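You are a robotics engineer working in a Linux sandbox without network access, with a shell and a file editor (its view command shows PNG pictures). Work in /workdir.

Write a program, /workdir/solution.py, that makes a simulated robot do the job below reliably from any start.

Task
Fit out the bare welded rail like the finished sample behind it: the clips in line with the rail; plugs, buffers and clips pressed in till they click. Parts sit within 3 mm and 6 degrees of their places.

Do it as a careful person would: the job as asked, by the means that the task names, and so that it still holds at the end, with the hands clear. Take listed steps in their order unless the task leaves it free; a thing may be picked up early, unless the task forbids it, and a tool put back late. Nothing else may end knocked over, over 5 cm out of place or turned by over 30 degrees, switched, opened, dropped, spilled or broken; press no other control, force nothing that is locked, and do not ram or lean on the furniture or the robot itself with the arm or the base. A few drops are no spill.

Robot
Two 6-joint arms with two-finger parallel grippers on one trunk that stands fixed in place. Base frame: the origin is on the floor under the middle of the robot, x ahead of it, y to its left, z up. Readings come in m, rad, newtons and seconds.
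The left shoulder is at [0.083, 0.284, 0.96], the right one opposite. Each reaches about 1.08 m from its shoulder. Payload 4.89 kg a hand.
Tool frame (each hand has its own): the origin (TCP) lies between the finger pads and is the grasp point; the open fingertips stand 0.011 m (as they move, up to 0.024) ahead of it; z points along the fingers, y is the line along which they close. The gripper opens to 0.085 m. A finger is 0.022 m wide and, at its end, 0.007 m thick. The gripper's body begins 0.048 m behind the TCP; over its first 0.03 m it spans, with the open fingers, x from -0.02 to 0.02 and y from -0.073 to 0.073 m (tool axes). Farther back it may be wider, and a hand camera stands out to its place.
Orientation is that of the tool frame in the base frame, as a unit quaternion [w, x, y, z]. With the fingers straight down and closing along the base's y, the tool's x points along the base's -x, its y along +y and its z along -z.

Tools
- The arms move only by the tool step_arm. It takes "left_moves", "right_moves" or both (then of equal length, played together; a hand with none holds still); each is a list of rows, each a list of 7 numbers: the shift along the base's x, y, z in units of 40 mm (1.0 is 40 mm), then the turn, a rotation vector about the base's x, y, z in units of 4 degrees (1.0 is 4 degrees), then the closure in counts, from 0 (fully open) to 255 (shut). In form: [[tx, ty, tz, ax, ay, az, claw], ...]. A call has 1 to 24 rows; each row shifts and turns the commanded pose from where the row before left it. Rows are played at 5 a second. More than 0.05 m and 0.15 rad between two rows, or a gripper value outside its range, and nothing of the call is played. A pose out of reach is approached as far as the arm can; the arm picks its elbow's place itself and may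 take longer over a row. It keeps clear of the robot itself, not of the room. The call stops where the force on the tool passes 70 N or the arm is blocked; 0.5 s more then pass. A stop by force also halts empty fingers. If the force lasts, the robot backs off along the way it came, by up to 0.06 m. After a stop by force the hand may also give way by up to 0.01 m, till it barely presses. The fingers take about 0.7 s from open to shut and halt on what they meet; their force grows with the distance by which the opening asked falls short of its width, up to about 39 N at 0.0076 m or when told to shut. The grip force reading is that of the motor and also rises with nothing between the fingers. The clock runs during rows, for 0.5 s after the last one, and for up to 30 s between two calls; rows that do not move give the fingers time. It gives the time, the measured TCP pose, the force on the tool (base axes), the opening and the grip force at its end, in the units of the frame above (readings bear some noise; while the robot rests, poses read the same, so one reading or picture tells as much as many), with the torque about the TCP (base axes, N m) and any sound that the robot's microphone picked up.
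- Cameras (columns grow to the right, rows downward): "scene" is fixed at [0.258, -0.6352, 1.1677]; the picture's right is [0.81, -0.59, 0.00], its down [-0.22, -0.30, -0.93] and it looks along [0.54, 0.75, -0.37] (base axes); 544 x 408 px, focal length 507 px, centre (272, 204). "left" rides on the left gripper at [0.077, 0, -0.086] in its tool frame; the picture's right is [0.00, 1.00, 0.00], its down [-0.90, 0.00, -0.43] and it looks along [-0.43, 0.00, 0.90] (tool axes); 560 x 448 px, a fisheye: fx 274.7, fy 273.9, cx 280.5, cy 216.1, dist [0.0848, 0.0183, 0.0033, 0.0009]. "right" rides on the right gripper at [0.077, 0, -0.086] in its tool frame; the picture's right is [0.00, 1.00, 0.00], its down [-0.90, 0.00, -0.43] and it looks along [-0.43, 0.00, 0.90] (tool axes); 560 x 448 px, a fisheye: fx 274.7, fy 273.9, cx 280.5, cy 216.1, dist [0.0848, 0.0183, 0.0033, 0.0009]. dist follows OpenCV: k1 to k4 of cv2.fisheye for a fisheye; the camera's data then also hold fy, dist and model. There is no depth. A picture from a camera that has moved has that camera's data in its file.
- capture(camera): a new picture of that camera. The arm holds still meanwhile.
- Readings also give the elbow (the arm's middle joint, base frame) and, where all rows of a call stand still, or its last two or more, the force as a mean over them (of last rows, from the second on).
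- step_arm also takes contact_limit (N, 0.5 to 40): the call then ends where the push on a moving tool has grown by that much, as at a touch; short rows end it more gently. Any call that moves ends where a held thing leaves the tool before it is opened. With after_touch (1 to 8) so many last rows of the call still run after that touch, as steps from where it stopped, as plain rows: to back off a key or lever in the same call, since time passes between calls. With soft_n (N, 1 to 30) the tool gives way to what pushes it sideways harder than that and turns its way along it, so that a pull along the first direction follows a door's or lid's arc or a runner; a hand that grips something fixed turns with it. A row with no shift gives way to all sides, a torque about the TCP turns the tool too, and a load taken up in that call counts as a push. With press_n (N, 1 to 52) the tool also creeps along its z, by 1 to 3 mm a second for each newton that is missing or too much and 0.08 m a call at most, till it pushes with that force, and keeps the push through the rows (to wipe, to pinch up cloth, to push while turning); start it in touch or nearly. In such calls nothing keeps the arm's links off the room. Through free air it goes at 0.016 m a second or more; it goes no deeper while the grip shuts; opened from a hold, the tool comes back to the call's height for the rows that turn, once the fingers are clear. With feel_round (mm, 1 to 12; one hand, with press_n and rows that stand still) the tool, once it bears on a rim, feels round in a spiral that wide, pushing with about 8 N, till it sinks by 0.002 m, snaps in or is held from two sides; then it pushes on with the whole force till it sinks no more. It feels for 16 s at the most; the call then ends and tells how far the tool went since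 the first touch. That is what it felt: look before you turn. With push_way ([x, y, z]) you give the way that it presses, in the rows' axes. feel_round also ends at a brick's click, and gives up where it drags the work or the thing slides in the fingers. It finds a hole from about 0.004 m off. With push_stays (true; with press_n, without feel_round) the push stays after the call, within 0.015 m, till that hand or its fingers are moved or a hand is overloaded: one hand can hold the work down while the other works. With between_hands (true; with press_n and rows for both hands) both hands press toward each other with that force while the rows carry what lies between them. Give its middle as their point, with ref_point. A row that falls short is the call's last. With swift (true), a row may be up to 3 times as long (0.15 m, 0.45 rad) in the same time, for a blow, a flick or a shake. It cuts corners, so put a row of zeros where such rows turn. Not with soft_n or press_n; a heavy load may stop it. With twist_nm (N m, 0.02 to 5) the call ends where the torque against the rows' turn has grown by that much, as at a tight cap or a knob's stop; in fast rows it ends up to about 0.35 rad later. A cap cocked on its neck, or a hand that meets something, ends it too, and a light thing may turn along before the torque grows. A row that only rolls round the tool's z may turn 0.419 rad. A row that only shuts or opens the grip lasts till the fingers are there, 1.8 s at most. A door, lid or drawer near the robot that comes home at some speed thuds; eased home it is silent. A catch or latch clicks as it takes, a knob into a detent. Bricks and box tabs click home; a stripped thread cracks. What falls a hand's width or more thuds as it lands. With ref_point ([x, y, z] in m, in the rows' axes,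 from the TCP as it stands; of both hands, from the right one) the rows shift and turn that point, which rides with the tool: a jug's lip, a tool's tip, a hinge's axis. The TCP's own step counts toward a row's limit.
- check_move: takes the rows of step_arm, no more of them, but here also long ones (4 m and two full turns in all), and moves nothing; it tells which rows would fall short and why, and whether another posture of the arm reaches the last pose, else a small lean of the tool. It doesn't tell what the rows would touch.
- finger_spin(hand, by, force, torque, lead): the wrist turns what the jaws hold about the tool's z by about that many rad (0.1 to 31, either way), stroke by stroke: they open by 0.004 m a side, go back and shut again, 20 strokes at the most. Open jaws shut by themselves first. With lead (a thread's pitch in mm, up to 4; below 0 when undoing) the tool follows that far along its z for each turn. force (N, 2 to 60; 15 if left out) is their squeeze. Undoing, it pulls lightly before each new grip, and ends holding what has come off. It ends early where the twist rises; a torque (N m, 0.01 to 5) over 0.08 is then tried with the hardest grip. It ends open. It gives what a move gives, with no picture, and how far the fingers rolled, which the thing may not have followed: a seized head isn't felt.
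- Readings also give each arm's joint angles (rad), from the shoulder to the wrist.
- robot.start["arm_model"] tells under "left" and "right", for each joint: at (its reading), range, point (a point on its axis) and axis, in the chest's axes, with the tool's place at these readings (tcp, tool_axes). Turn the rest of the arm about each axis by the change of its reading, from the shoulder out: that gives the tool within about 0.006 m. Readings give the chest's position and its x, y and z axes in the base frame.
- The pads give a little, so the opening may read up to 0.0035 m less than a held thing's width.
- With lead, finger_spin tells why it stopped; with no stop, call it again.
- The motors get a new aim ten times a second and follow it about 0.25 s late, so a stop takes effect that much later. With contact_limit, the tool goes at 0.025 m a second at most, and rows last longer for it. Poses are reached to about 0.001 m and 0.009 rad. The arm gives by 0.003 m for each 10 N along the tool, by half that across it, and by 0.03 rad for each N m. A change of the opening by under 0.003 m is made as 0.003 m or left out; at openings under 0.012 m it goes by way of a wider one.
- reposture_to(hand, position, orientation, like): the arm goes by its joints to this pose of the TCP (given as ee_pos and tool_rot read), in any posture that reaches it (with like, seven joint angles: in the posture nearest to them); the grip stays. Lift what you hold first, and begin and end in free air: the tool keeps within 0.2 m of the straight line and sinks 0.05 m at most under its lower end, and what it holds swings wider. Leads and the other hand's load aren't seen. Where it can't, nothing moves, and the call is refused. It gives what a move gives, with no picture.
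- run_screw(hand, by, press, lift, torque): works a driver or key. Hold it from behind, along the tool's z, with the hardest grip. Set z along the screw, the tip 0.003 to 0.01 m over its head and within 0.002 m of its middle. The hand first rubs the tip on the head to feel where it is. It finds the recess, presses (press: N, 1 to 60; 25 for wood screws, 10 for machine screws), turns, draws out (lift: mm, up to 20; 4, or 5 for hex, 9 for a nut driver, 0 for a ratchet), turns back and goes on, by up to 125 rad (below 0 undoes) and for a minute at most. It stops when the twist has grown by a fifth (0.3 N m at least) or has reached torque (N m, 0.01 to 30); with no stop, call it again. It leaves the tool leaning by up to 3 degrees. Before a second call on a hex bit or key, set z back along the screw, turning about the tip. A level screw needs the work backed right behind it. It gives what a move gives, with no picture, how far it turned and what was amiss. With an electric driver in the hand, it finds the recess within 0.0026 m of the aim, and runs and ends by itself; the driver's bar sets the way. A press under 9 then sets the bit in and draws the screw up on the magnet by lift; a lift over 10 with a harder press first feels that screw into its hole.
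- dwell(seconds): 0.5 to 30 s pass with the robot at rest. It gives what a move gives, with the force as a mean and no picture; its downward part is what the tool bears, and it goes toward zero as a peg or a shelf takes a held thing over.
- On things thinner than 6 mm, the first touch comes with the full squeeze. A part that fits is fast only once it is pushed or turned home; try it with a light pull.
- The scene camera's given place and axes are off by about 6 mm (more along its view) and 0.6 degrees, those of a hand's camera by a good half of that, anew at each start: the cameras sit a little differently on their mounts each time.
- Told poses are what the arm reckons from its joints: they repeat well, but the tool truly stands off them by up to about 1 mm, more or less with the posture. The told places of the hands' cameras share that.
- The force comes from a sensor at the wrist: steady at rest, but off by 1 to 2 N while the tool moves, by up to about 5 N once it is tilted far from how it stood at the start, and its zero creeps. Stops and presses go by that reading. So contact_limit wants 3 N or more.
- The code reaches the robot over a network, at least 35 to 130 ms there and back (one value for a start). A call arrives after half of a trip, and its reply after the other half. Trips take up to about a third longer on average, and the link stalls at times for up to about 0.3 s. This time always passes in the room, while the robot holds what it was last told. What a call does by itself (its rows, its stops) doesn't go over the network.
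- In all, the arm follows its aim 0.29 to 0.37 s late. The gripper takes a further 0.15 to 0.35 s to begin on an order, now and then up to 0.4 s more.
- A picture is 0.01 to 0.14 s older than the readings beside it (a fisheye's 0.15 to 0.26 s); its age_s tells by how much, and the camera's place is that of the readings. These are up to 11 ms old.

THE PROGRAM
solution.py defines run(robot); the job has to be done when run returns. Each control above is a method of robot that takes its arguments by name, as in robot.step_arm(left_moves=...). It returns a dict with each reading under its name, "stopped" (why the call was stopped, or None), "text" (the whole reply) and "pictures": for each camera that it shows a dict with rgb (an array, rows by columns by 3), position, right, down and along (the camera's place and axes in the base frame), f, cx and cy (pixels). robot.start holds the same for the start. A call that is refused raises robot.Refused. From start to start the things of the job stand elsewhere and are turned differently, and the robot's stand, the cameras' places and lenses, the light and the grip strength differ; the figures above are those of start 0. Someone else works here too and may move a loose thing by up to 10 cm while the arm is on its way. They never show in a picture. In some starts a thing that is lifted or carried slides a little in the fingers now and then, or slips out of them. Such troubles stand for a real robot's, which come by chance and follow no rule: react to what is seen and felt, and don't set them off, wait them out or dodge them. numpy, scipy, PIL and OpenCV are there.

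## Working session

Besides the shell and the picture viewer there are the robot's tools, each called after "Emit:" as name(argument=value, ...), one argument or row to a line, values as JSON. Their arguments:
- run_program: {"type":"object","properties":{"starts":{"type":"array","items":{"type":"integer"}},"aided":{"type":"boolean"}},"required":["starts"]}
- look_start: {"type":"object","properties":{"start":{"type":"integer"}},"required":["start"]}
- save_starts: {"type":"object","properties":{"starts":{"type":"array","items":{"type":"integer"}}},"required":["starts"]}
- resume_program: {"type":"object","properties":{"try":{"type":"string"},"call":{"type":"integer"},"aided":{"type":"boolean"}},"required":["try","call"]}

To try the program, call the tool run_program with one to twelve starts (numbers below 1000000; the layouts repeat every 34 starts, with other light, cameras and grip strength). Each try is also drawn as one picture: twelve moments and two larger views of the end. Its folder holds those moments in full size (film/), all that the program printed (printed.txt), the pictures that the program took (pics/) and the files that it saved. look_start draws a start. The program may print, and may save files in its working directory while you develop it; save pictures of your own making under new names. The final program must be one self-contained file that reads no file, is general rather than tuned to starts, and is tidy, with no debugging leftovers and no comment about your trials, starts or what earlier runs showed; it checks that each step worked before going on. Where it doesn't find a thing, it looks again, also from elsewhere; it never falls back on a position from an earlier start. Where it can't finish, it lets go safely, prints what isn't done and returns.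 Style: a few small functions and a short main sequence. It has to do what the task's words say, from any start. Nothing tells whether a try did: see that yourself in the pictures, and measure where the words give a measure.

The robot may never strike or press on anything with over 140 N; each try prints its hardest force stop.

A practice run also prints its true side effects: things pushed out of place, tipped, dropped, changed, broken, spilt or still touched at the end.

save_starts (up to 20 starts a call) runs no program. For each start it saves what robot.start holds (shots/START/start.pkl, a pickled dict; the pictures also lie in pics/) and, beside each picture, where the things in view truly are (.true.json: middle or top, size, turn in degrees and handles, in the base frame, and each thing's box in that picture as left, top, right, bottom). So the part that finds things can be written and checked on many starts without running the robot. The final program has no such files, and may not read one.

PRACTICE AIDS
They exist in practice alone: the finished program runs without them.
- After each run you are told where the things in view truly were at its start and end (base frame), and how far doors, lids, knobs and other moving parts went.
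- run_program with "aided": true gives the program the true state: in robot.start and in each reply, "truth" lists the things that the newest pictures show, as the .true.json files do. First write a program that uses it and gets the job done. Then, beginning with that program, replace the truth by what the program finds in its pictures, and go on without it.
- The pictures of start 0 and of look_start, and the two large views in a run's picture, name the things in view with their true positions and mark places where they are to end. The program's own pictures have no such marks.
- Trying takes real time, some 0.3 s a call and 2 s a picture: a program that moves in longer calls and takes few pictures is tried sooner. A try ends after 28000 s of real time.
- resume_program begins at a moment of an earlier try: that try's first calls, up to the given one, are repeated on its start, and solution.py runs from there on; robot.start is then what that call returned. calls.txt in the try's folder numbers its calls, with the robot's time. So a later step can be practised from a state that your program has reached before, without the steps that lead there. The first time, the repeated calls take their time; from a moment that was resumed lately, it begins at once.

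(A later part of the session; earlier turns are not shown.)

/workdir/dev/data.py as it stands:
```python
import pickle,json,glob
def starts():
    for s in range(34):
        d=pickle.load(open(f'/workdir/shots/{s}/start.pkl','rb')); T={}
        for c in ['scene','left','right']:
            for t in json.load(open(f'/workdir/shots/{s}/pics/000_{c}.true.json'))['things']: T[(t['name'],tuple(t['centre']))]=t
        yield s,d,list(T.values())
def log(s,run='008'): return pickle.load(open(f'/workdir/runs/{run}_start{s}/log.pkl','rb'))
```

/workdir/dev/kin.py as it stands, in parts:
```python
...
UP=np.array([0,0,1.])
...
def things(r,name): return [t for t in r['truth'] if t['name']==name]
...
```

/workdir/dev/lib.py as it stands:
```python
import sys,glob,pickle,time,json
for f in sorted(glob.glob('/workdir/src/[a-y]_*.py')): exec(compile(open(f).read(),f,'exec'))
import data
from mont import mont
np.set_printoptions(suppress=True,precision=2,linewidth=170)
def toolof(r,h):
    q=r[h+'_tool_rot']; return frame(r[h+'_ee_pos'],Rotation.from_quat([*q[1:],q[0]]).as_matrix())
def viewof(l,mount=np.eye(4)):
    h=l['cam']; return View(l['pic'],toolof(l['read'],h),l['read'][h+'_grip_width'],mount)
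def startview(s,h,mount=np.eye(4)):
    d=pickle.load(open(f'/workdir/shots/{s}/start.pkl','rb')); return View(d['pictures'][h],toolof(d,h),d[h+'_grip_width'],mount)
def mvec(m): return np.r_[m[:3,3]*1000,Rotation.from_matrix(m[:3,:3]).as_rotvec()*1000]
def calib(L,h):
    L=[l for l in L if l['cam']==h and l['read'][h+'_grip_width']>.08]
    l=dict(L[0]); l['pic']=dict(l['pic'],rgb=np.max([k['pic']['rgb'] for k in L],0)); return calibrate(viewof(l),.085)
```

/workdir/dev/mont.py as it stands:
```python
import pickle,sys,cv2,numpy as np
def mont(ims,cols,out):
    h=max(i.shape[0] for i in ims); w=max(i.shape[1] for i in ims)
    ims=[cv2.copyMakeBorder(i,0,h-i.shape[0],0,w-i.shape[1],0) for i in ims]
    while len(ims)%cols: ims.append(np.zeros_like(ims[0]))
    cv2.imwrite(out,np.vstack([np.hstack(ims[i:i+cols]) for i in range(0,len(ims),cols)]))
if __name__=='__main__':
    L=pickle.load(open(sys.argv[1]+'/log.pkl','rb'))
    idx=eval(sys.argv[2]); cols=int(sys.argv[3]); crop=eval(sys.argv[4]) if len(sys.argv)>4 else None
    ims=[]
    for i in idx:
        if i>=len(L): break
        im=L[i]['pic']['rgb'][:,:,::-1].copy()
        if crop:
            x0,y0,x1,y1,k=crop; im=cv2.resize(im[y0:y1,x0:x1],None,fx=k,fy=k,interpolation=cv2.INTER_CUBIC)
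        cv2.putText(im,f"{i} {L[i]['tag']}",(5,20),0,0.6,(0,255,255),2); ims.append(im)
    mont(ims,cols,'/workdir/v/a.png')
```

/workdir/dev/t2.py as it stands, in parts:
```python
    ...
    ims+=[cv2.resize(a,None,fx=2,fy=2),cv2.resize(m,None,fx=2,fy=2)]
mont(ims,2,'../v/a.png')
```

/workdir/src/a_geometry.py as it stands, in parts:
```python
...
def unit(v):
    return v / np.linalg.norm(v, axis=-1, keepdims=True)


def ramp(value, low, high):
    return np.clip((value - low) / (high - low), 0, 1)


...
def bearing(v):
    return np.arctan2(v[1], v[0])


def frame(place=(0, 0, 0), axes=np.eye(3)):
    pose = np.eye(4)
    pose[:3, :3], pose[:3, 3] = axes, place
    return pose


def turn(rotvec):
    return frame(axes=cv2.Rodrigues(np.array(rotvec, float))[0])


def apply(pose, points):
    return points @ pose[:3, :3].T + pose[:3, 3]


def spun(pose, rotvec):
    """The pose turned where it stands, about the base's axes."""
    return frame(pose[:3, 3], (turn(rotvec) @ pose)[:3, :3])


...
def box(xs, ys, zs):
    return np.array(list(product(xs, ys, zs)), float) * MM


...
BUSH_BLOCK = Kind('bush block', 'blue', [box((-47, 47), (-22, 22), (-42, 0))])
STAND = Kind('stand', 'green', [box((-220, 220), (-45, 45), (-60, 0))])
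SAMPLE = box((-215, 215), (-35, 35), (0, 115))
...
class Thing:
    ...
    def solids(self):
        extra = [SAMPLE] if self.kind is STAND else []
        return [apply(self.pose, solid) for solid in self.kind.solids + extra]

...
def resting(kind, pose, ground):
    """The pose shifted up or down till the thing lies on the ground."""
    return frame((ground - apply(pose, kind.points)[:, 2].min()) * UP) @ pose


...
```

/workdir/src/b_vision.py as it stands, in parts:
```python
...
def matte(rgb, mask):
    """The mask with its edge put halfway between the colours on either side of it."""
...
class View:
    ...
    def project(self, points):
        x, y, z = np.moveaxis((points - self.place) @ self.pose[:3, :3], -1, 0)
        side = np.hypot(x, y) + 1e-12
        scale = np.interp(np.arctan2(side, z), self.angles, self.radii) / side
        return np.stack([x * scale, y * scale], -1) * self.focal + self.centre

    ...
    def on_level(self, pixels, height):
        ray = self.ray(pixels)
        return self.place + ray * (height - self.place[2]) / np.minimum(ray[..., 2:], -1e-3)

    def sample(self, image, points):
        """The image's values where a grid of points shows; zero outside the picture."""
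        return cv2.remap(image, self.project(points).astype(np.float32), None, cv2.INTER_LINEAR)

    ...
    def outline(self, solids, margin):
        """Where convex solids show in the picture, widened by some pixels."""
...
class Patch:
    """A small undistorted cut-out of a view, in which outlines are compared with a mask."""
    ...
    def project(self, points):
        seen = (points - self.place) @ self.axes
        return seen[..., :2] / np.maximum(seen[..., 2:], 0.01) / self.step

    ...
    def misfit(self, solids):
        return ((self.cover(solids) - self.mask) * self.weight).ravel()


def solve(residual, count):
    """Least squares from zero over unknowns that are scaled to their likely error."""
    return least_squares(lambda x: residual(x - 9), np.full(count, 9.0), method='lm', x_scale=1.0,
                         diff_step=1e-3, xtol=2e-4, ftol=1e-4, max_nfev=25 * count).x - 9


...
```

```bash
cd /workdir/src; cat > c_find.py <<'E'


# ---------------------------------------------------------------- finding things

def identify(view, kind, spot, others):
    """The thing of this kind whose outline fits the picture best near a spot, or None."""
    mask = view.mask(kind.colour)
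    foreign = cv2.dilate(np.clip(1 - mask - view.masks['wood'], 0, 1).round(), np.ones((3, 3)))
    weight = view.clear * (1 - 0.5 * foreign) * (1 - lookalikes(view, kind, others))
    patch = Patch(view, mask, weight, spot, 1.35 * kind.radius + 0.008, 56 if kind in PARTS else 80)
    gain = (2 * patch.mask - 1) * patch.weight ** 2

    def shown(pose, ground):
        return [np.maximum(apply(pose, solid), [-9, -9, ground]) for solid in kind.solids]

    def under(cell, pose):
        middle, ray = apply(pose, kind.middle), patch.ray(cell)
        return frame(view.place + ray * (middle[2] - view.place[2]) / ray[2] - middle) @ pose

    def rough(pose, ground):
        cover = patch.cover(shown(under(np.zeros(2), pose), ground))
        reach = len(cover) // 5
        scores = cv2.matchTemplate(np.pad(gain, reach), cover.astype(np.float32), cv2.TM_CCORR)
        _, score, _, cell = cv2.minMaxLoc(scores)
        return score, under(np.array(cell, float) - reach, pose)

    def fine(pose, ground):
        def moved(x):
            return frame([x[0] * MM, x[1] * MM, 0]) @ spun(pose, x[2] * MM / kind.radius * UP)
        found = moved(solve(lambda x: np.append(patch.misfit(shown(moved(x), ground)), 0.02 * x), 3))
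        return (patch.misfit(shown(found, ground)) ** 2).sum(), found, ground

    fits = []
    for pose, ground in stances(view, kind, spot, others):
        span = 360 if abs(pose[2, 2]) < 0.9 else 360 // kind.symmetry if kind.symmetry else 1
        guesses = sorted((rough(spun(pose, yaw * DEG * UP), ground) for yaw in range(0, span, 15)),
                         key=lambda guess: -guess[0])
        distinct = [g for g in guesses if np.linalg.norm(gap(guesses[0][1], g[1])[1]) > 50 * DEG]
        fits += [fine(guess, ground) for _, guess in guesses[:1] + distinct[:1]]
    _, pose, ground = min(fits, key=lambda fit: fit[0])
    cover, seen = patch.cover(shown(pose, ground)), patch.weight > 0.2
    around = cv2.dilate(cover, np.ones((9, 9))) * seen
    visible = (cover * seen).sum() / (cover.sum() + 1e-6)
    overlap = (np.minimum(cover, patch.mask) * around).sum() / ((np.maximum(cover, patch.mask) * around).sum() + 1e-6)
    if visible > 0.6 and overlap > (0.5 if kind is STAND else 0.66):
        return Thing(kind, pose, np.linalg.norm(pose[:3, 3] - view.place) / (visible * overlap) ** 2)


def stances(view, kind, spot, others):
    """How a thing may stand at a spot: (pose, ground) on the table, on a fixture or in its hole."""
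    rests = [turn(np.array([*angles, 0]) * DEG) for angles in kind.rests]
    yield from ((resting(kind, rest, TABLE), TABLE) for rest in rests)
    for fixture in others:
        if kind in PARTS and fixture.kind in (RAIL, CLIP_BLOCK, BUSH_BLOCK):
            top = fixture.pose[2, 3]
            local = apply(np.linalg.inv(fixture.pose), view.on_level(view.project(spot), top + 0.01))
            if (abs(local) < fixture.kind.high + 0.003)[:2].all():
                yield frame(top * UP), top
                yield from ((resting(kind, rest, top), top) for rest in rests)


def lookalikes(view, kind, others):
    """Where known things show that could be taken for one of this kind."""
    greys = ('white', 'dark')
    alike = [t for t in others if t.kind is STAND or t.kind.colour == kind.colour
             or t.kind.colour in greys and kind.colour in greys]
    return view.outline([solid for thing in alike for solid in thing.solids()], 2)


def blobs(view, kind, known):
    """Spots in the work area where the picture shows this kind's colour and no known thing."""
    mask = view.masks[kind.colour] * view.clear * (1 - lookalikes(view, kind, known))
    if kind.colour == 'white':
        mask = mask * (1 - view.masks['dark'])
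    _, _, stats, centres = cv2.connectedComponentsWithStats((mask > 0.5).astype(np.uint8))
    spots = view.on_level(centres, TABLE + min(0.015, kind.radius))
    sides = np.sort(kind.high - kind.low)
    for spot, pixels in zip(spots[1:], stats[1:, cv2.CC_STAT_AREA]):
        area = pixels * (np.linalg.norm(spot - view.place) / view.focal[0]) ** 2
        if (WORK_AREA[0] < spot[:2]).all() and (spot[:2] < WORK_AREA[1]).all() and pixels > 15:
            if 0.12 * sides[0] * sides[2] < area < 4 * sides[1] * sides[2]:
                yield spot


def bare_share(view, thing):
    """How much of a thing's outline shows bare table instead."""
    inside = cv2.erode(view.outline([apply(thing.pose, s) for s in thing.kind.solids], 0), np.ones((5, 5)))
    inside *= view.clear
    return (inside * (view.masks['wood'] > 0.9)).sum() / (inside.sum() + 10)


def find_holes(view, rail, wanted):
    """Rays to the middles of those of the rail's holes that show near their expected places."""
    grey = view.rgb.mean(2)
    shade = ramp(grey / (cv2.morphologyEx(grey, cv2.MORPH_CLOSE, np.ones((41, 41))) + 1), 0.8, 0.6)
    shade = matte(view.rgb, shade)
    cell = 0.25 * MM
    grid = np.dstack([*np.mgrid[-80:81, -80:81][::-1] * cell, np.zeros((161, 161))])
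    rays = {}
    for i in wanted:
        points = apply(rail, grid + HOLES[i] * X)
        dark = (view.sample(shade, points) > 0.5).astype(np.uint8)
        free = cv2.erode(view.sample(view.clear, points), np.ones((9, 9)), borderValue=0)
        for contour in cv2.findContours(dark, cv2.RETR_EXTERNAL, cv2.CHAIN_APPROX_NONE)[0]:
            hull = cv2.convexHull(contour)
            m, radius = cv2.moments(hull), cv2.minEnclosingCircle(hull)[1]
            widths = np.array([2 * np.sqrt(m['m00'] / np.pi), 2 * radius]) * cell
            if abs(widths - BORES[i]).max() < 2 * MM and free[hull[:, 0, 1], hull[:, 0, 0]].min() > 0.9:
                middle = (np.array([m['m10'] / m['m00'], m['m01'] / m['m00'], 80]) - 80) * cell
                rays[i] = unit(apply(rail, middle + HOLES[i] * X) - view.place)
    return rays


def align_rail(view, rail, rays):
    """The rail's pose that puts its holes on these rays."""
    holes, seen = HOLES[list(rays), None] * X, np.array(list(rays.values()))
    level = frame((TABLE - RAIL.low[2] - rail[2, 3]) * UP) @ rail

    def moved(x):
        return frame(x[:3] * [5, 5, 0.5] * MM) @ spun(level, x[3] * 0.5 * DEG * UP)

    def residual(x):
        return np.append((unit(apply(moved(x), holes) - view.place) - seen) * view.focal[0] / 0.3, x)

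    return moved(least_squares(residual, np.zeros(4), loss='soft_l1', f_scale=2).x)


class Bench:
    """What is known to be on the table."""

    def __init__(self):
        self.things = []

    def all(self, *kinds):
        return [thing for thing in self.things if thing.kind in kinds]

    def one(self, kind):
        return next(iter(self.all(kind)), None)

    def refit(self, view, thing):
        """Fit a thing anew in this view; False if the view doesn't show it."""
        found = identify(view, thing.kind, thing.middle(), [t for t in self.things if t is not thing])
        if found:
            thing.pose, thing.seen_from = found.pose, found.seen_from
        return bool(found)

    def observe(self, view):
        for thing in list(self.things):
            if thing.fitted:
                continue
            moved = bare_share(view, thing) > (0.3 if thing.kind in PARTS else 0.15)
            nearer = np.linalg.norm(thing.middle() - view.place) < 0.7 * thing.seen_from
            whole = view.sample(view.clear, apply(thing.pose, thing.kind.points)[None]).mean() > 0.85
            if (moved or nearer and whole) and not self.refit(view, thing) and moved:
                self.things.remove(thing)
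        for kind in (STAND, RAIL, CLIP_BLOCK, BUSH_BLOCK, *PARTS):
            for spot in blobs(view, kind, self.things):
                if kind in PARTS or not self.one(kind):
                    self.things += filter(None, [identify(view, kind, spot, self.things)])
            if not (self.one(STAND) and (kind is STAND or self.one(RAIL))):
                return
E
cd ../dev; cat >> lib.py <<'E'
NAME={'plug':'tube plug','bush':'collar bush','buffer':'rubber buffer','clip':'cable clip','rail':'welded rail'}
def match(t,T):
    n=NAME.get(t.kind.name,t.kind.name); c=[k for k in T if k['name']==n]
    if not c: return None,None
    k=min(c,key=lambda k:np.linalg.norm(np.array(k['centre'])-t.middle())); return k,(t.middle()-k['centre'])*1000
def tilt(t): return np.degrees(np.arccos(np.clip(t.pose[2,2],-1,1)))
def yawof(t):
    a=t.pose[:3,0] if abs(t.pose[2,0])<.5 and not(t.kind is BUFFER) else t.pose[:3,2]; return np.degrees(bearing(a))
def draw(v,things,k=1):
    im=cv2.resize(v.rgb[...,::-1].astype(np.uint8),None,fx=k,fy=k,interpolation=cv2.INTER_CUBIC)
    for t in things:
        for s in t.solids():
            if np.ptp(s,axis=0).max()>.06 and len(s)==8:
                for a in range(8):
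                    for b in range(a):
                        if bin(a^b).count('1')==1: cv2.polylines(im,[((v.project(np.linspace(s[a],s[b],12))+.5)*k-.5).round().astype(np.int32)],False,(0,255,255),1)
            else: cv2.polylines(im,[cv2.convexHull((((v.project(s)+.5)*k-.5)*16).round().astype(np.int32))],True,(0,255,0),1,cv2.LINE_AA,4)
    return im
def report(b,T):
    out=[]
    for t in b.things:
        k,e=match(t,T)
        if k is None: out.append(f"{t.kind.name} {t.pose[:3,3]} {yawof(t):.0f}"); continue
        per={'plug':90,'bush':1e-9,'buffer':360,'rail':360}.get(t.kind.name,180); dy=(yawof(t)-k['yaw']+per/2)%per-per/2
        out.append(f"{t.kind.name} {np.linalg.norm(e):.1f}"+(f" y{dy:.0f}" if abs(dy)>4 else '')+(f" T{tilt(t):.0f}/{k['tilt']}" if abs(tilt(t)-k['tilt'])>15 else ''))
    return '; '.join(out)
E
cat > t3.py <<'E'
from lib import *
ims=[]; TT={s:T for s,d,T in data.starts()}
for s in (17,31,14,29,30,8):
    L=data.log(s); M={h:calib([l for l in L if l['cam']==h][:4],h) for h in('left','right')}
    b=Bench(); t=time.time()
    for l in L[:2]: b.observe(viewof(l,M[l['cam']]))
    print(s,round(time.time()-t,1),report(b,TT[s]))
    ims.append(draw(viewof(L[0],M['left']),b.things,2)[100:700,:840])
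mont(ims,2,'../v/a.png')
E
python3 t3.py
```

```text
17 0.8 
31 1.0 
14 0.9 
29 1.1 
30 0.7 
8 0.7 
```

View /workdir/v/a.png

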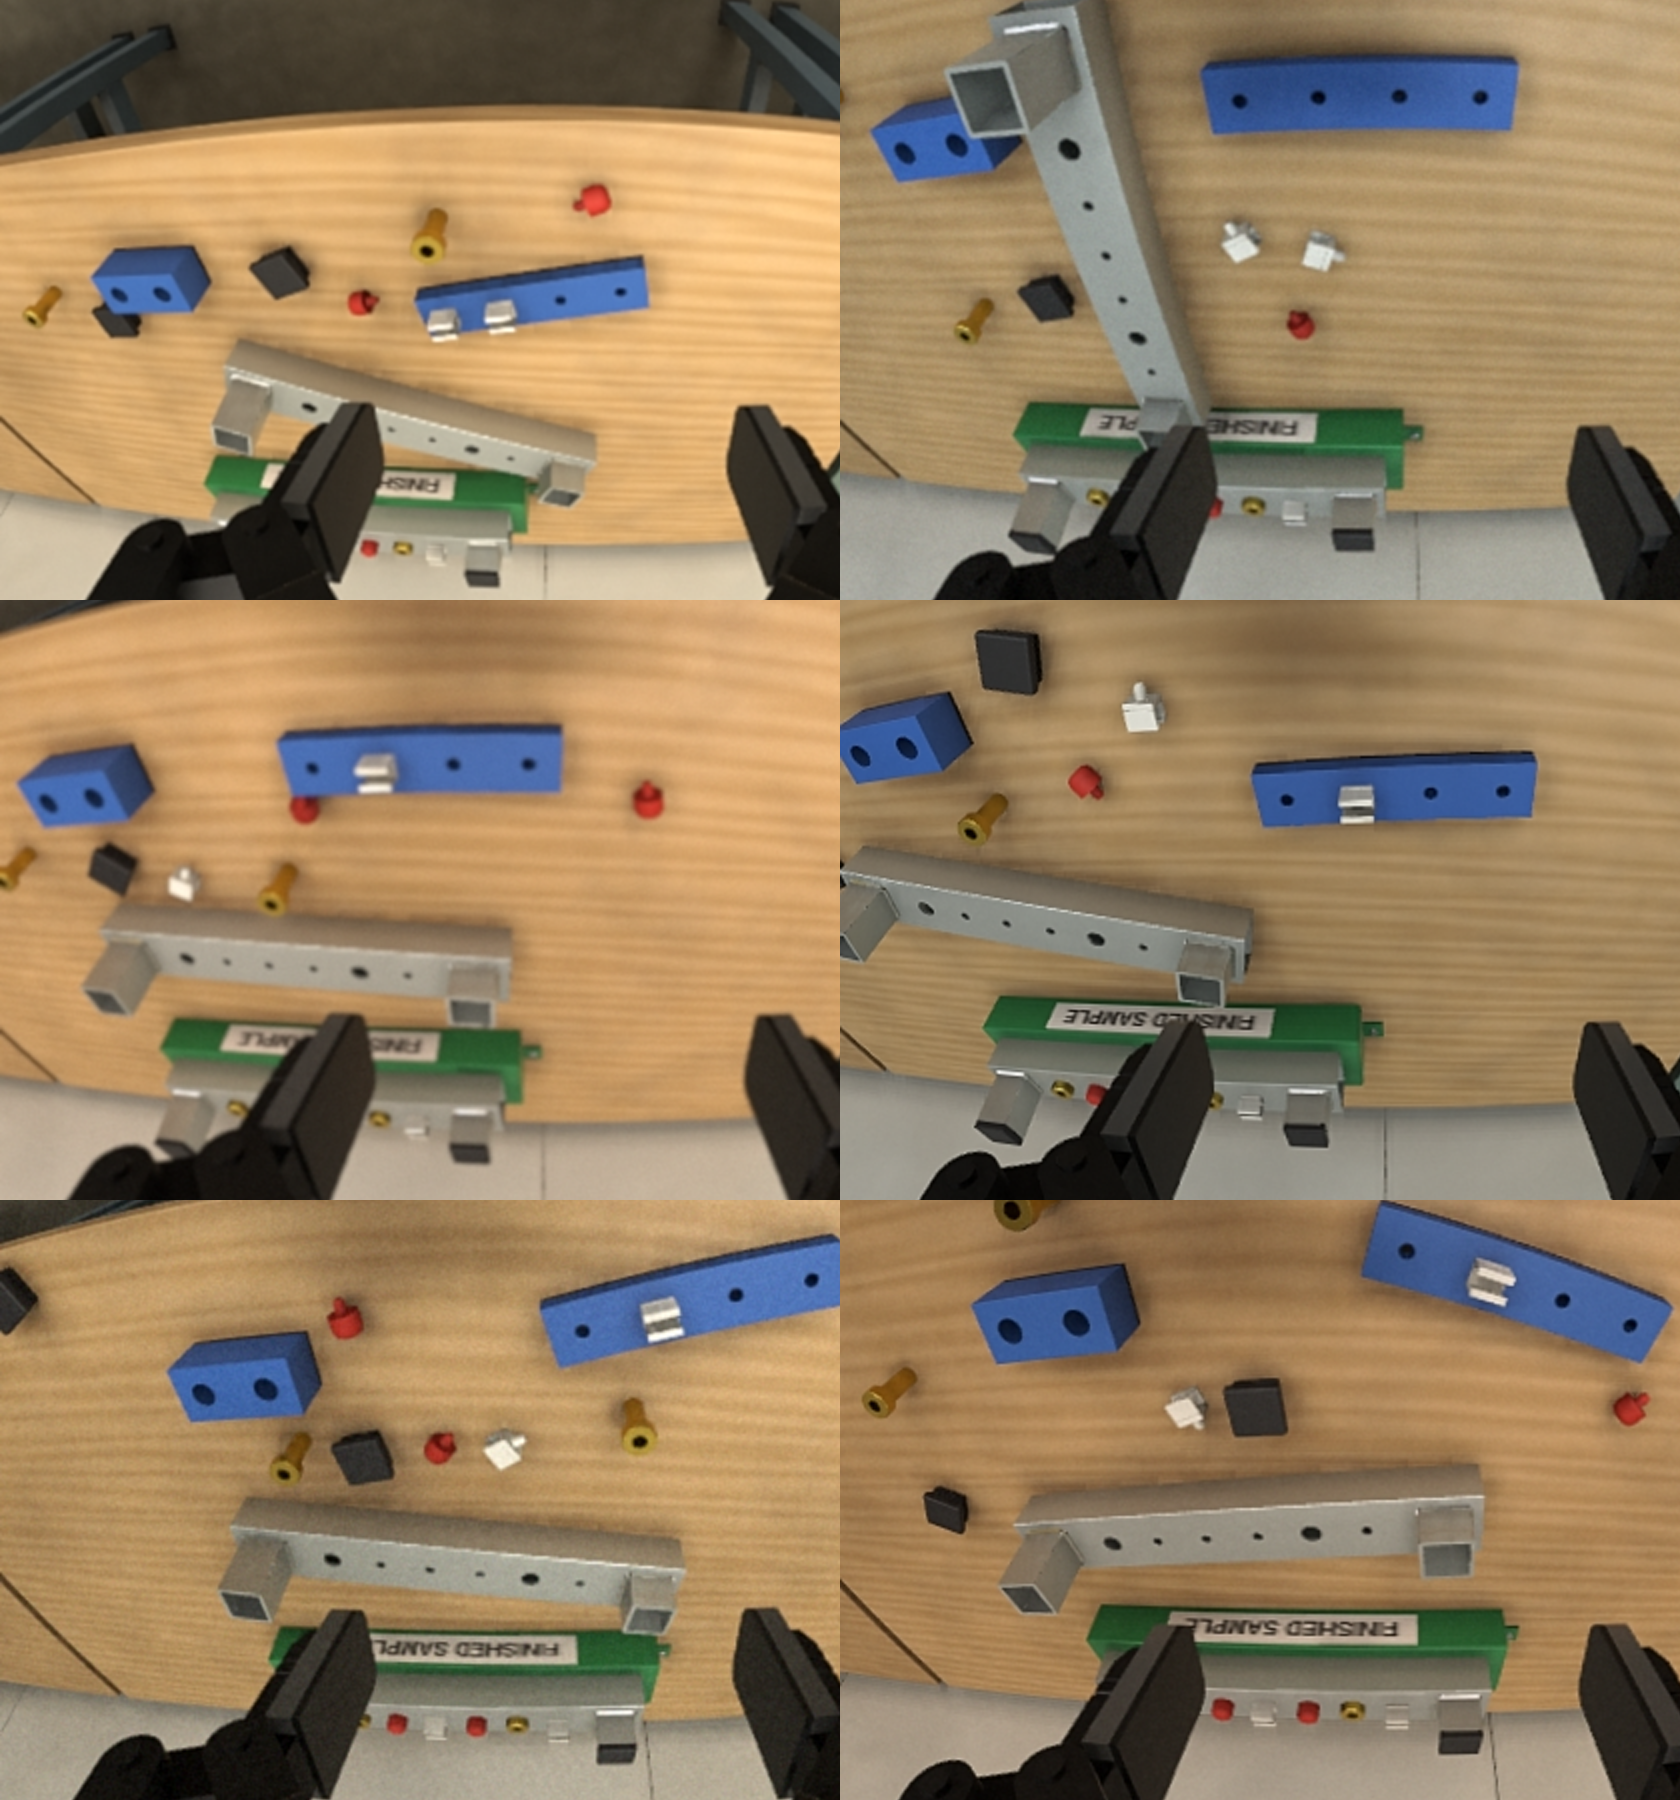

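```bash
cd /workdir/dev; cat > t4.py <<'E'
from lib import *
for s in (17,31,14,29,30,8):
    L=data.log(s); M={h:calib([l for l in L if l['cam']==h][:4],h) for h in('left','right')}
    V=[viewof(l,M[l['cam']]) for l in L if l['tag'] in('survey','rail')]
    v=V[0]; g=np.argwhere(v.masks['green']*v.clear>.5)[:,::-1]; P=v.on_level(g,.77); P=P[abs(P[:,1])<.5]; c=np.median(P,0)+[0.03,0,0]
    ps=[Patch(v,v.mask('green'),v.clear*cv2.erode(((v.masks['green']+v.masks['wood'])>.5).astype(np.float32),np.ones((1,1))),c,.35,120) for v in V]
    def mod(x): return frame([c[0]+x[0]*.01,c[1]+x[1]*.01,.74])@turn((90+x[2])*DEG*UP), box((-220-x[3]*10,220+x[3]*10),(-45-x[4]*10,45+x[4]*10),(0,50+x[5]*10))
    x=solve(lambda x:np.concatenate([p.misfit([apply(*mod(x))]) for p in ps]),6); T,B=mod(x)
    print(s,T[:2,3]*1000,x[2].round(1),B.max(0)*1000)
    # red / gold on the sample, in the stand's frame, on its middle plane
    for col in('red','gold'):
        out=[]
        for v in V:
            n,_,st,ce=cv2.connectedComponentsWithStats((v.masks[col]*v.clear>.5).astype(np.uint8))
            for a,u in zip(st[1:,4],ce[1:]):
                o=apply(np.linalg.inv(T),v.place); d=v.ray(u)@T[:3,:3]; p=o-d*o[1]/d[1]
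                if a>12 and abs(p[0])<.2 and .05<p[2]<.2 and o[1]*d[1]<0: out.append((round(p[0]*1000),round(p[2]*1000)))
        print('  ',col,sorted(out))
E
python3 t4.py
```

```text
17 [1203.93  -43.65] -0.2 [222.96  19.08  41.38]
   red [(-67, 100), (-62, 104), (-48, 96), (-43, 100), (-37, 102), (17, 100), (27, 98), (34, 103), (34, 108), (43, 102)]
   gold [(-110, 96), (-103, 105), (-102, 99), (-83, 96), (-77, 98), (60, 99), (68, 94), (75, 105), (76, 99), (77, 96), (84, 97)]
31 [1047.6    7.2] -0.3 [220.59  10.33  48.01]
   red [(-74, 113), (-62, 101), (-57, 102), (-50, 104), (12, 104), (19, 101), (23, 102)]
   gold [(-115, 110), (-102, 97), (-91, 100), (52, 100), (59, 97), (64, 98), (74, 110)]
14 [1098.75  -43.41] -0.0 [220.69  10.27  45.99]
   red [(-71, 111), (-60, 106), (-59, 102), (-53, 106), (-45, 103), (12, 111), (13, 104), (20, 102), (20, 106), (27, 101), (27, 105), (34, 103)]
   gold [(-112, 108), (-106, 100), (-100, 103), (-98, 99), (-84, 99), (52, 100), (60, 98), (60, 104), (67, 98), (67, 102), (76, 103)]
29 [1051.45  -42.27] 0.3 [220.75  13.72  45.05]
   red [(-75, 106), (-71, 113), (-68, 103), (-68, 106), (-62, 103), (-61, 100), (-54, 102), (5, 106), (19, 100), (20, 103)]
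   gold [(-112, 110), (-108, 99), (-108, 104), (-102, 100), (-101, 96), (-94, 97), (-88, 103), (45, 102), (57, 98), (59, 96), (60, 99), (66, 98)]
30 [1096.95  123.63] -0.1 [205.12  10.98  47.11]
   red [(-77, 111), (-75, 102), (-70, 112), (-63, 106), (-57, 105), (-5, 104), (3, 111), (4, 102), (12, 108), (12, 112), (13, 103), (21, 105)]
   gold [(-123, 100), (-122, 106), (-117, 107), (-114, 98), (-97, 101), (34, 99), (43, 98), (44, 107), (52, 99), (52, 105), (54, 109)]
8 [1046.92  116.88] -0.1 [210.82   9.94  47.99]
   red [(-74, 103), (-74, 106), (-74, 107), (-65, 107), (-64, 103), (-62, 113), (-56, 105), (-3, 106), (4, 108), (5, 103), (14, 103), (14, 105), (20, 112)]
   gold [(-114, 104), (-113, 99), (-104, 105), (-95, 101), (35, 101), (41, 103), (54, 99), (54, 103), (54, 110), (61, 109)]
```

```bash
cd /workdir/dev; cat > t4.py <<'E'
from lib import *
ims=[]
for s,fx in ((17,1.185),(31,1.037),(14,1.088),(29,1.038),(30,1.086),(8,1.037)):
    L=data.log(s); M={h:calib([l for l in L if l['cam']==h][:4],h) for h in('left','right')}
    V=[viewof(l,M[l['cam']]) for l in L if l['tag'] in('survey','rail')]
    for col in('red','gold'):
        best=[]
        G=np.stack(np.meshgrid(fx+np.arange(0,.08,.001),np.arange(-.25,.35,.001),np.arange(.80,.88,.001),indexing='ij'),-1)
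        S=sum(v.sample(cv2.GaussianBlur(v.masks[col]*v.clear,(0,0),3),G.reshape(-1,G.shape[1]*G.shape[2]//20,3)).reshape(G.shape[:3]) for v in V)
        for k in range(2):
            i=np.unravel_index(S.argmax(),S.shape); best.append(((G[i]-[fx,0,.74])*1000).round()); S[:,max(0,i[1]-40):i[1]+40]=0
        print(s,col,*best)
    if s in(30,29):
        for v in V[3:5]:
            t=Thing(STAND,frame([fx+.045,{30:.108,29:-.042}[s],.79])@turn(UP*np.pi/2)); ims.append(draw(v,[t],2)[350:750])
mont(ims,1,'../v/a.png')
E
sed -i 's/(-45, 45), (-60, 0)/(-45, 45), (-50, 0)/' ../src/a_geometry.py; python3 t4.py
```

```text
17 red [ 45. -19.  93.] [  46. -106.   93.]
17 gold [49. 24. 89.] [  47. -152.   89.]
31 red [ 38. -57.  98.] [37. 30. 98.]
31 gold [42. 73. 93.] [  40. -101.   93.]
14 red [ 40. -20.  96.] [  39. -107.   96.]
14 gold [38. 23. 92.] [  40. -152.   91.]
29 red [  42. -107.   96.] [ 40. -19.  96.]
29 gold [  43. -150.   91.] [39. 27. 91.]
30 red [ 44. 131.  96.] [47. 44. 94.]
30 gold [ 46. 175.  91.] [44. -1. 91.]
8 red [ 31.  47. 100.] [ 42. 131.  96.]
8 gold [ 45. 174.  91.] [39.  1. 93.]
```

View /workdir/v/a.png

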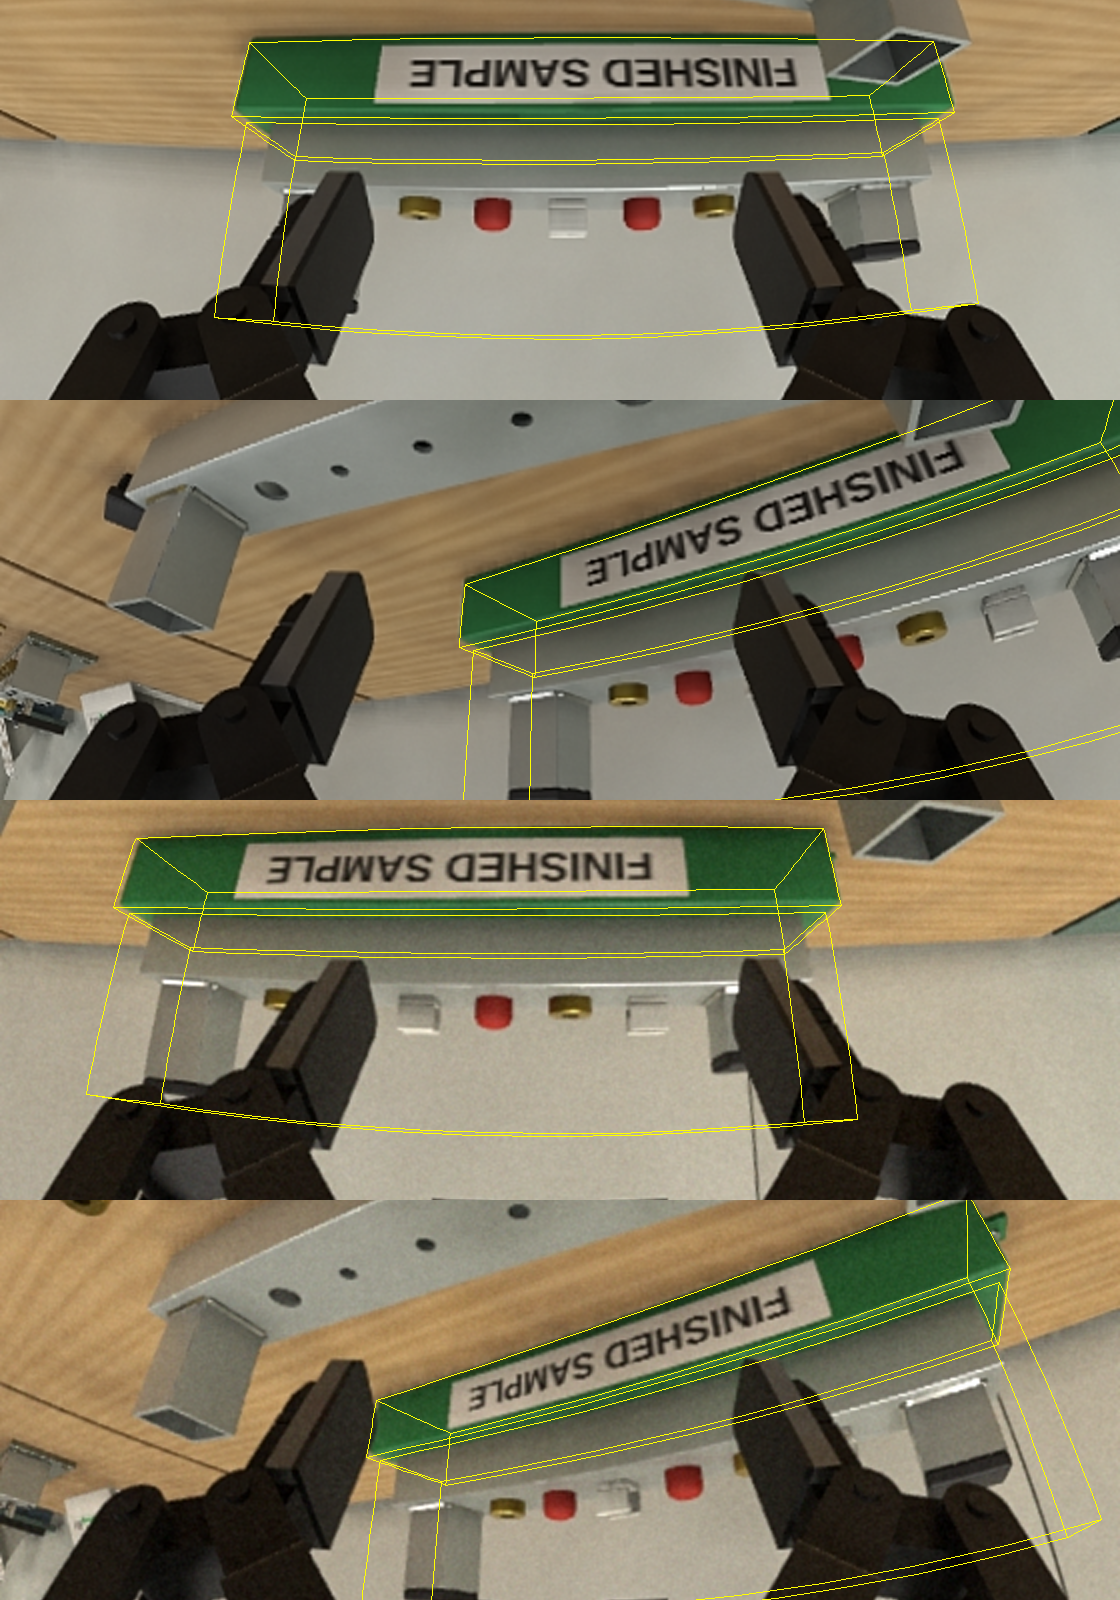

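```bash
cd /workdir/src; python3 - <<'E'
s=open('a_geometry.py').read()
s=s.replace("box((-220, 220), (-45, 45), (-50, 0))","box((-220, 220), (-43, 43), (-48, 0))")
open('a_geometry.py','w').write(s)
s=open('c_find.py').read()
s=s.replace('''    weight = view.clear * (1 - 0.5 * foreign) * (1 - lookalikes(view, kind, others))
''','''    if kind is STAND:
        foreign = 2 * np.clip(1 - mask - view.masks['wood'], 0, 1)
    weight = view.clear * (1 - 0.5 * foreign) * (1 - lookalikes(view, kind, others))
''')
s=s.replace("if visible > 0.6 and overlap > (0.5 if kind is STAND else 0.66):","if visible > (0.25 if kind is STAND else 0.6) and overlap > 0.66:")
s=s.replace('''        mask = mask * (1 - view.masks['dark'])
''','''        mask = mask * (1 - view.masks['dark'])
    if kind is STAND:
        mask = cv2.morphologyEx(mask, cv2.MORPH_CLOSE, np.ones((5, 151)))
''')
open('c_find.py','w').write(s)
E
cd ../dev; python3 t3.py; python3 -c "
import pickle
d=pickle.load(open('/workdir/shots/0/start.pkl','rb'))
for h in ('left','right'): print([j['range'] for j in d['arm_model'][h]['joints']] if 'joints' in d['arm_model'][h] else d['arm_model'][h])"
```

```text
17 0.6 
31 10.7 stand [1.08 0.01 0.79] 90; rail 8.6 y-179; clip block 2.7; bush block 0.5; plug 275.2 y-17 T102/0; plug 0.7; clip 2.3; clip 3.1 y89; buffer 1.7; buffer 3.3; bush 2.2; plug 245.8 y-22 T102/0; plug 344.6 y8 T102/0; plug 4.5 T180/0; plug 256.7 y-10; bush 0.6
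14 10.3 stand [ 1.13 -0.05  0.79] 91; rail 4.6; clip block 2.2; bush block 1.0; plug 1.0; clip 8.9; clip 1.6; buffer 3.4; buffer 6.2 y69 T90/121; bush 1.9; bush 1.8; plug 1.0
29 9.0 stand [ 1.09 -0.04  0.79] 90; rail 3.3; bush block 405.7 y11; plug 111.3 y-5 T102/0; plug 2.1; clip 1.9; clip 8.3; buffer 1.7; buffer 3.0; bush 1.9; plug 150.5 y41 T102/0; plug 3.3; bush 2.3
30 8.2 stand [1.13 0.11 0.79] 89; rail 2.8; clip block 1.3; bush block 0.7; plug 1.6; plug 0.6; clip 10.6; clip 0.6; buffer 0.3; buffer 0.9; bush 1.9; bush 0.9
8 8.3 stand [1.08 0.11 0.79] 89; rail 1.6; clip block 1.5; bush block 0.9; plug 295.9 y-17 T102/0; plug 454.4 y15 T102/0; plug 0.5; plug 2.3; clip 8.4; clip 0.9; buffer 1.2; buffer 2.7; bush 1.0; bush 0.9; plug 439.3 y15 T102/0; plug 222.6 y13 T102/0
{'at': [-0.16755, 0.19862, 0.0, 1.46154, 1.65963, 1.57027, -0.16965], 'range': [[-2.96706, 2.96706], [-1.65806, 1.95477], [0.0, 0.0], [0.03491, 2.86234], [-1.15192, 4.76475], [-2.96706, 2.96706], [-3.05433, 3.05433]], 'point': [[0.06, 0.42, 0.0], [0.083, 0.2839, 0.0], [0.083, 0.2839, 0.0], [0.1439, 0.4271, 0.4166], [0.5288, 0.4922, 0.3816], [0.55, 0.367, 0.3816], [0.6485, 0.3836, 0.2816]], 'axis': [[0.0, 0.0, -1.0], [-0.1667, 0.986, 0.0], [0.0, 0.0, 0.0], [-0.1667, 0.986, 0.0], [0.1667, -0.986, 0.0], [0.986, 0.1667, -0.0006], [0.0005, 0.0005, 1.0]], 'slides': [False, False, False, False, False, False, False], 'tcp': [0.6485, 0.3835, 0.1395], 'tool_axes': [[-1.0, 0.0022, 0.0005], [0.0022, 1.0, -0.0005], [-0.0005, -0.0005, -1.0]]}
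{'at': [0.14382, 0.12392, 0.0, 1.58703, 1.71234, 1.57254, 0.14347], 'range': [[-2.96706, 2.96706], [-1.65806, 1.95477], [0.0, 0.0], [0.03491, 2.86234], [-1.15192, 4.76475], [-2.96706, 2.96706], [-3.05433, 3.05433]], 'point': [[0.06, -0.42, 0.0], [0.0402, -0.2834, 0.0], [0.0402, -0.2834, 0.0], [0.111, -0.4055, 0.4217], [0.4951, -0.3499, 0.367], [0.4769, -0.2242, 0.367], [0.5761, -0.21, 0.2672]], 'axis': [[0.0, 0.0, 1.0], [-0.1434, 0.9897, 0.0], [0.0, 0.0, 0.0], [-0.1434, 0.9897, 0.0], [0.1434, -0.9897, 0.0], [-0.9897, -0.1434, -0.0014], [0.0016, -0.0015, -1.0]], 'slides': [False, False, False, False, False, False, False], 'tcp': [0.5763, -0.2102, 0.1251], 'tool_axes': [[-1.0, -0.0003, -0.0016], [-0.0003, 1.0, -0.0015], [0.0016, -0.0015, -1.0]]}
```

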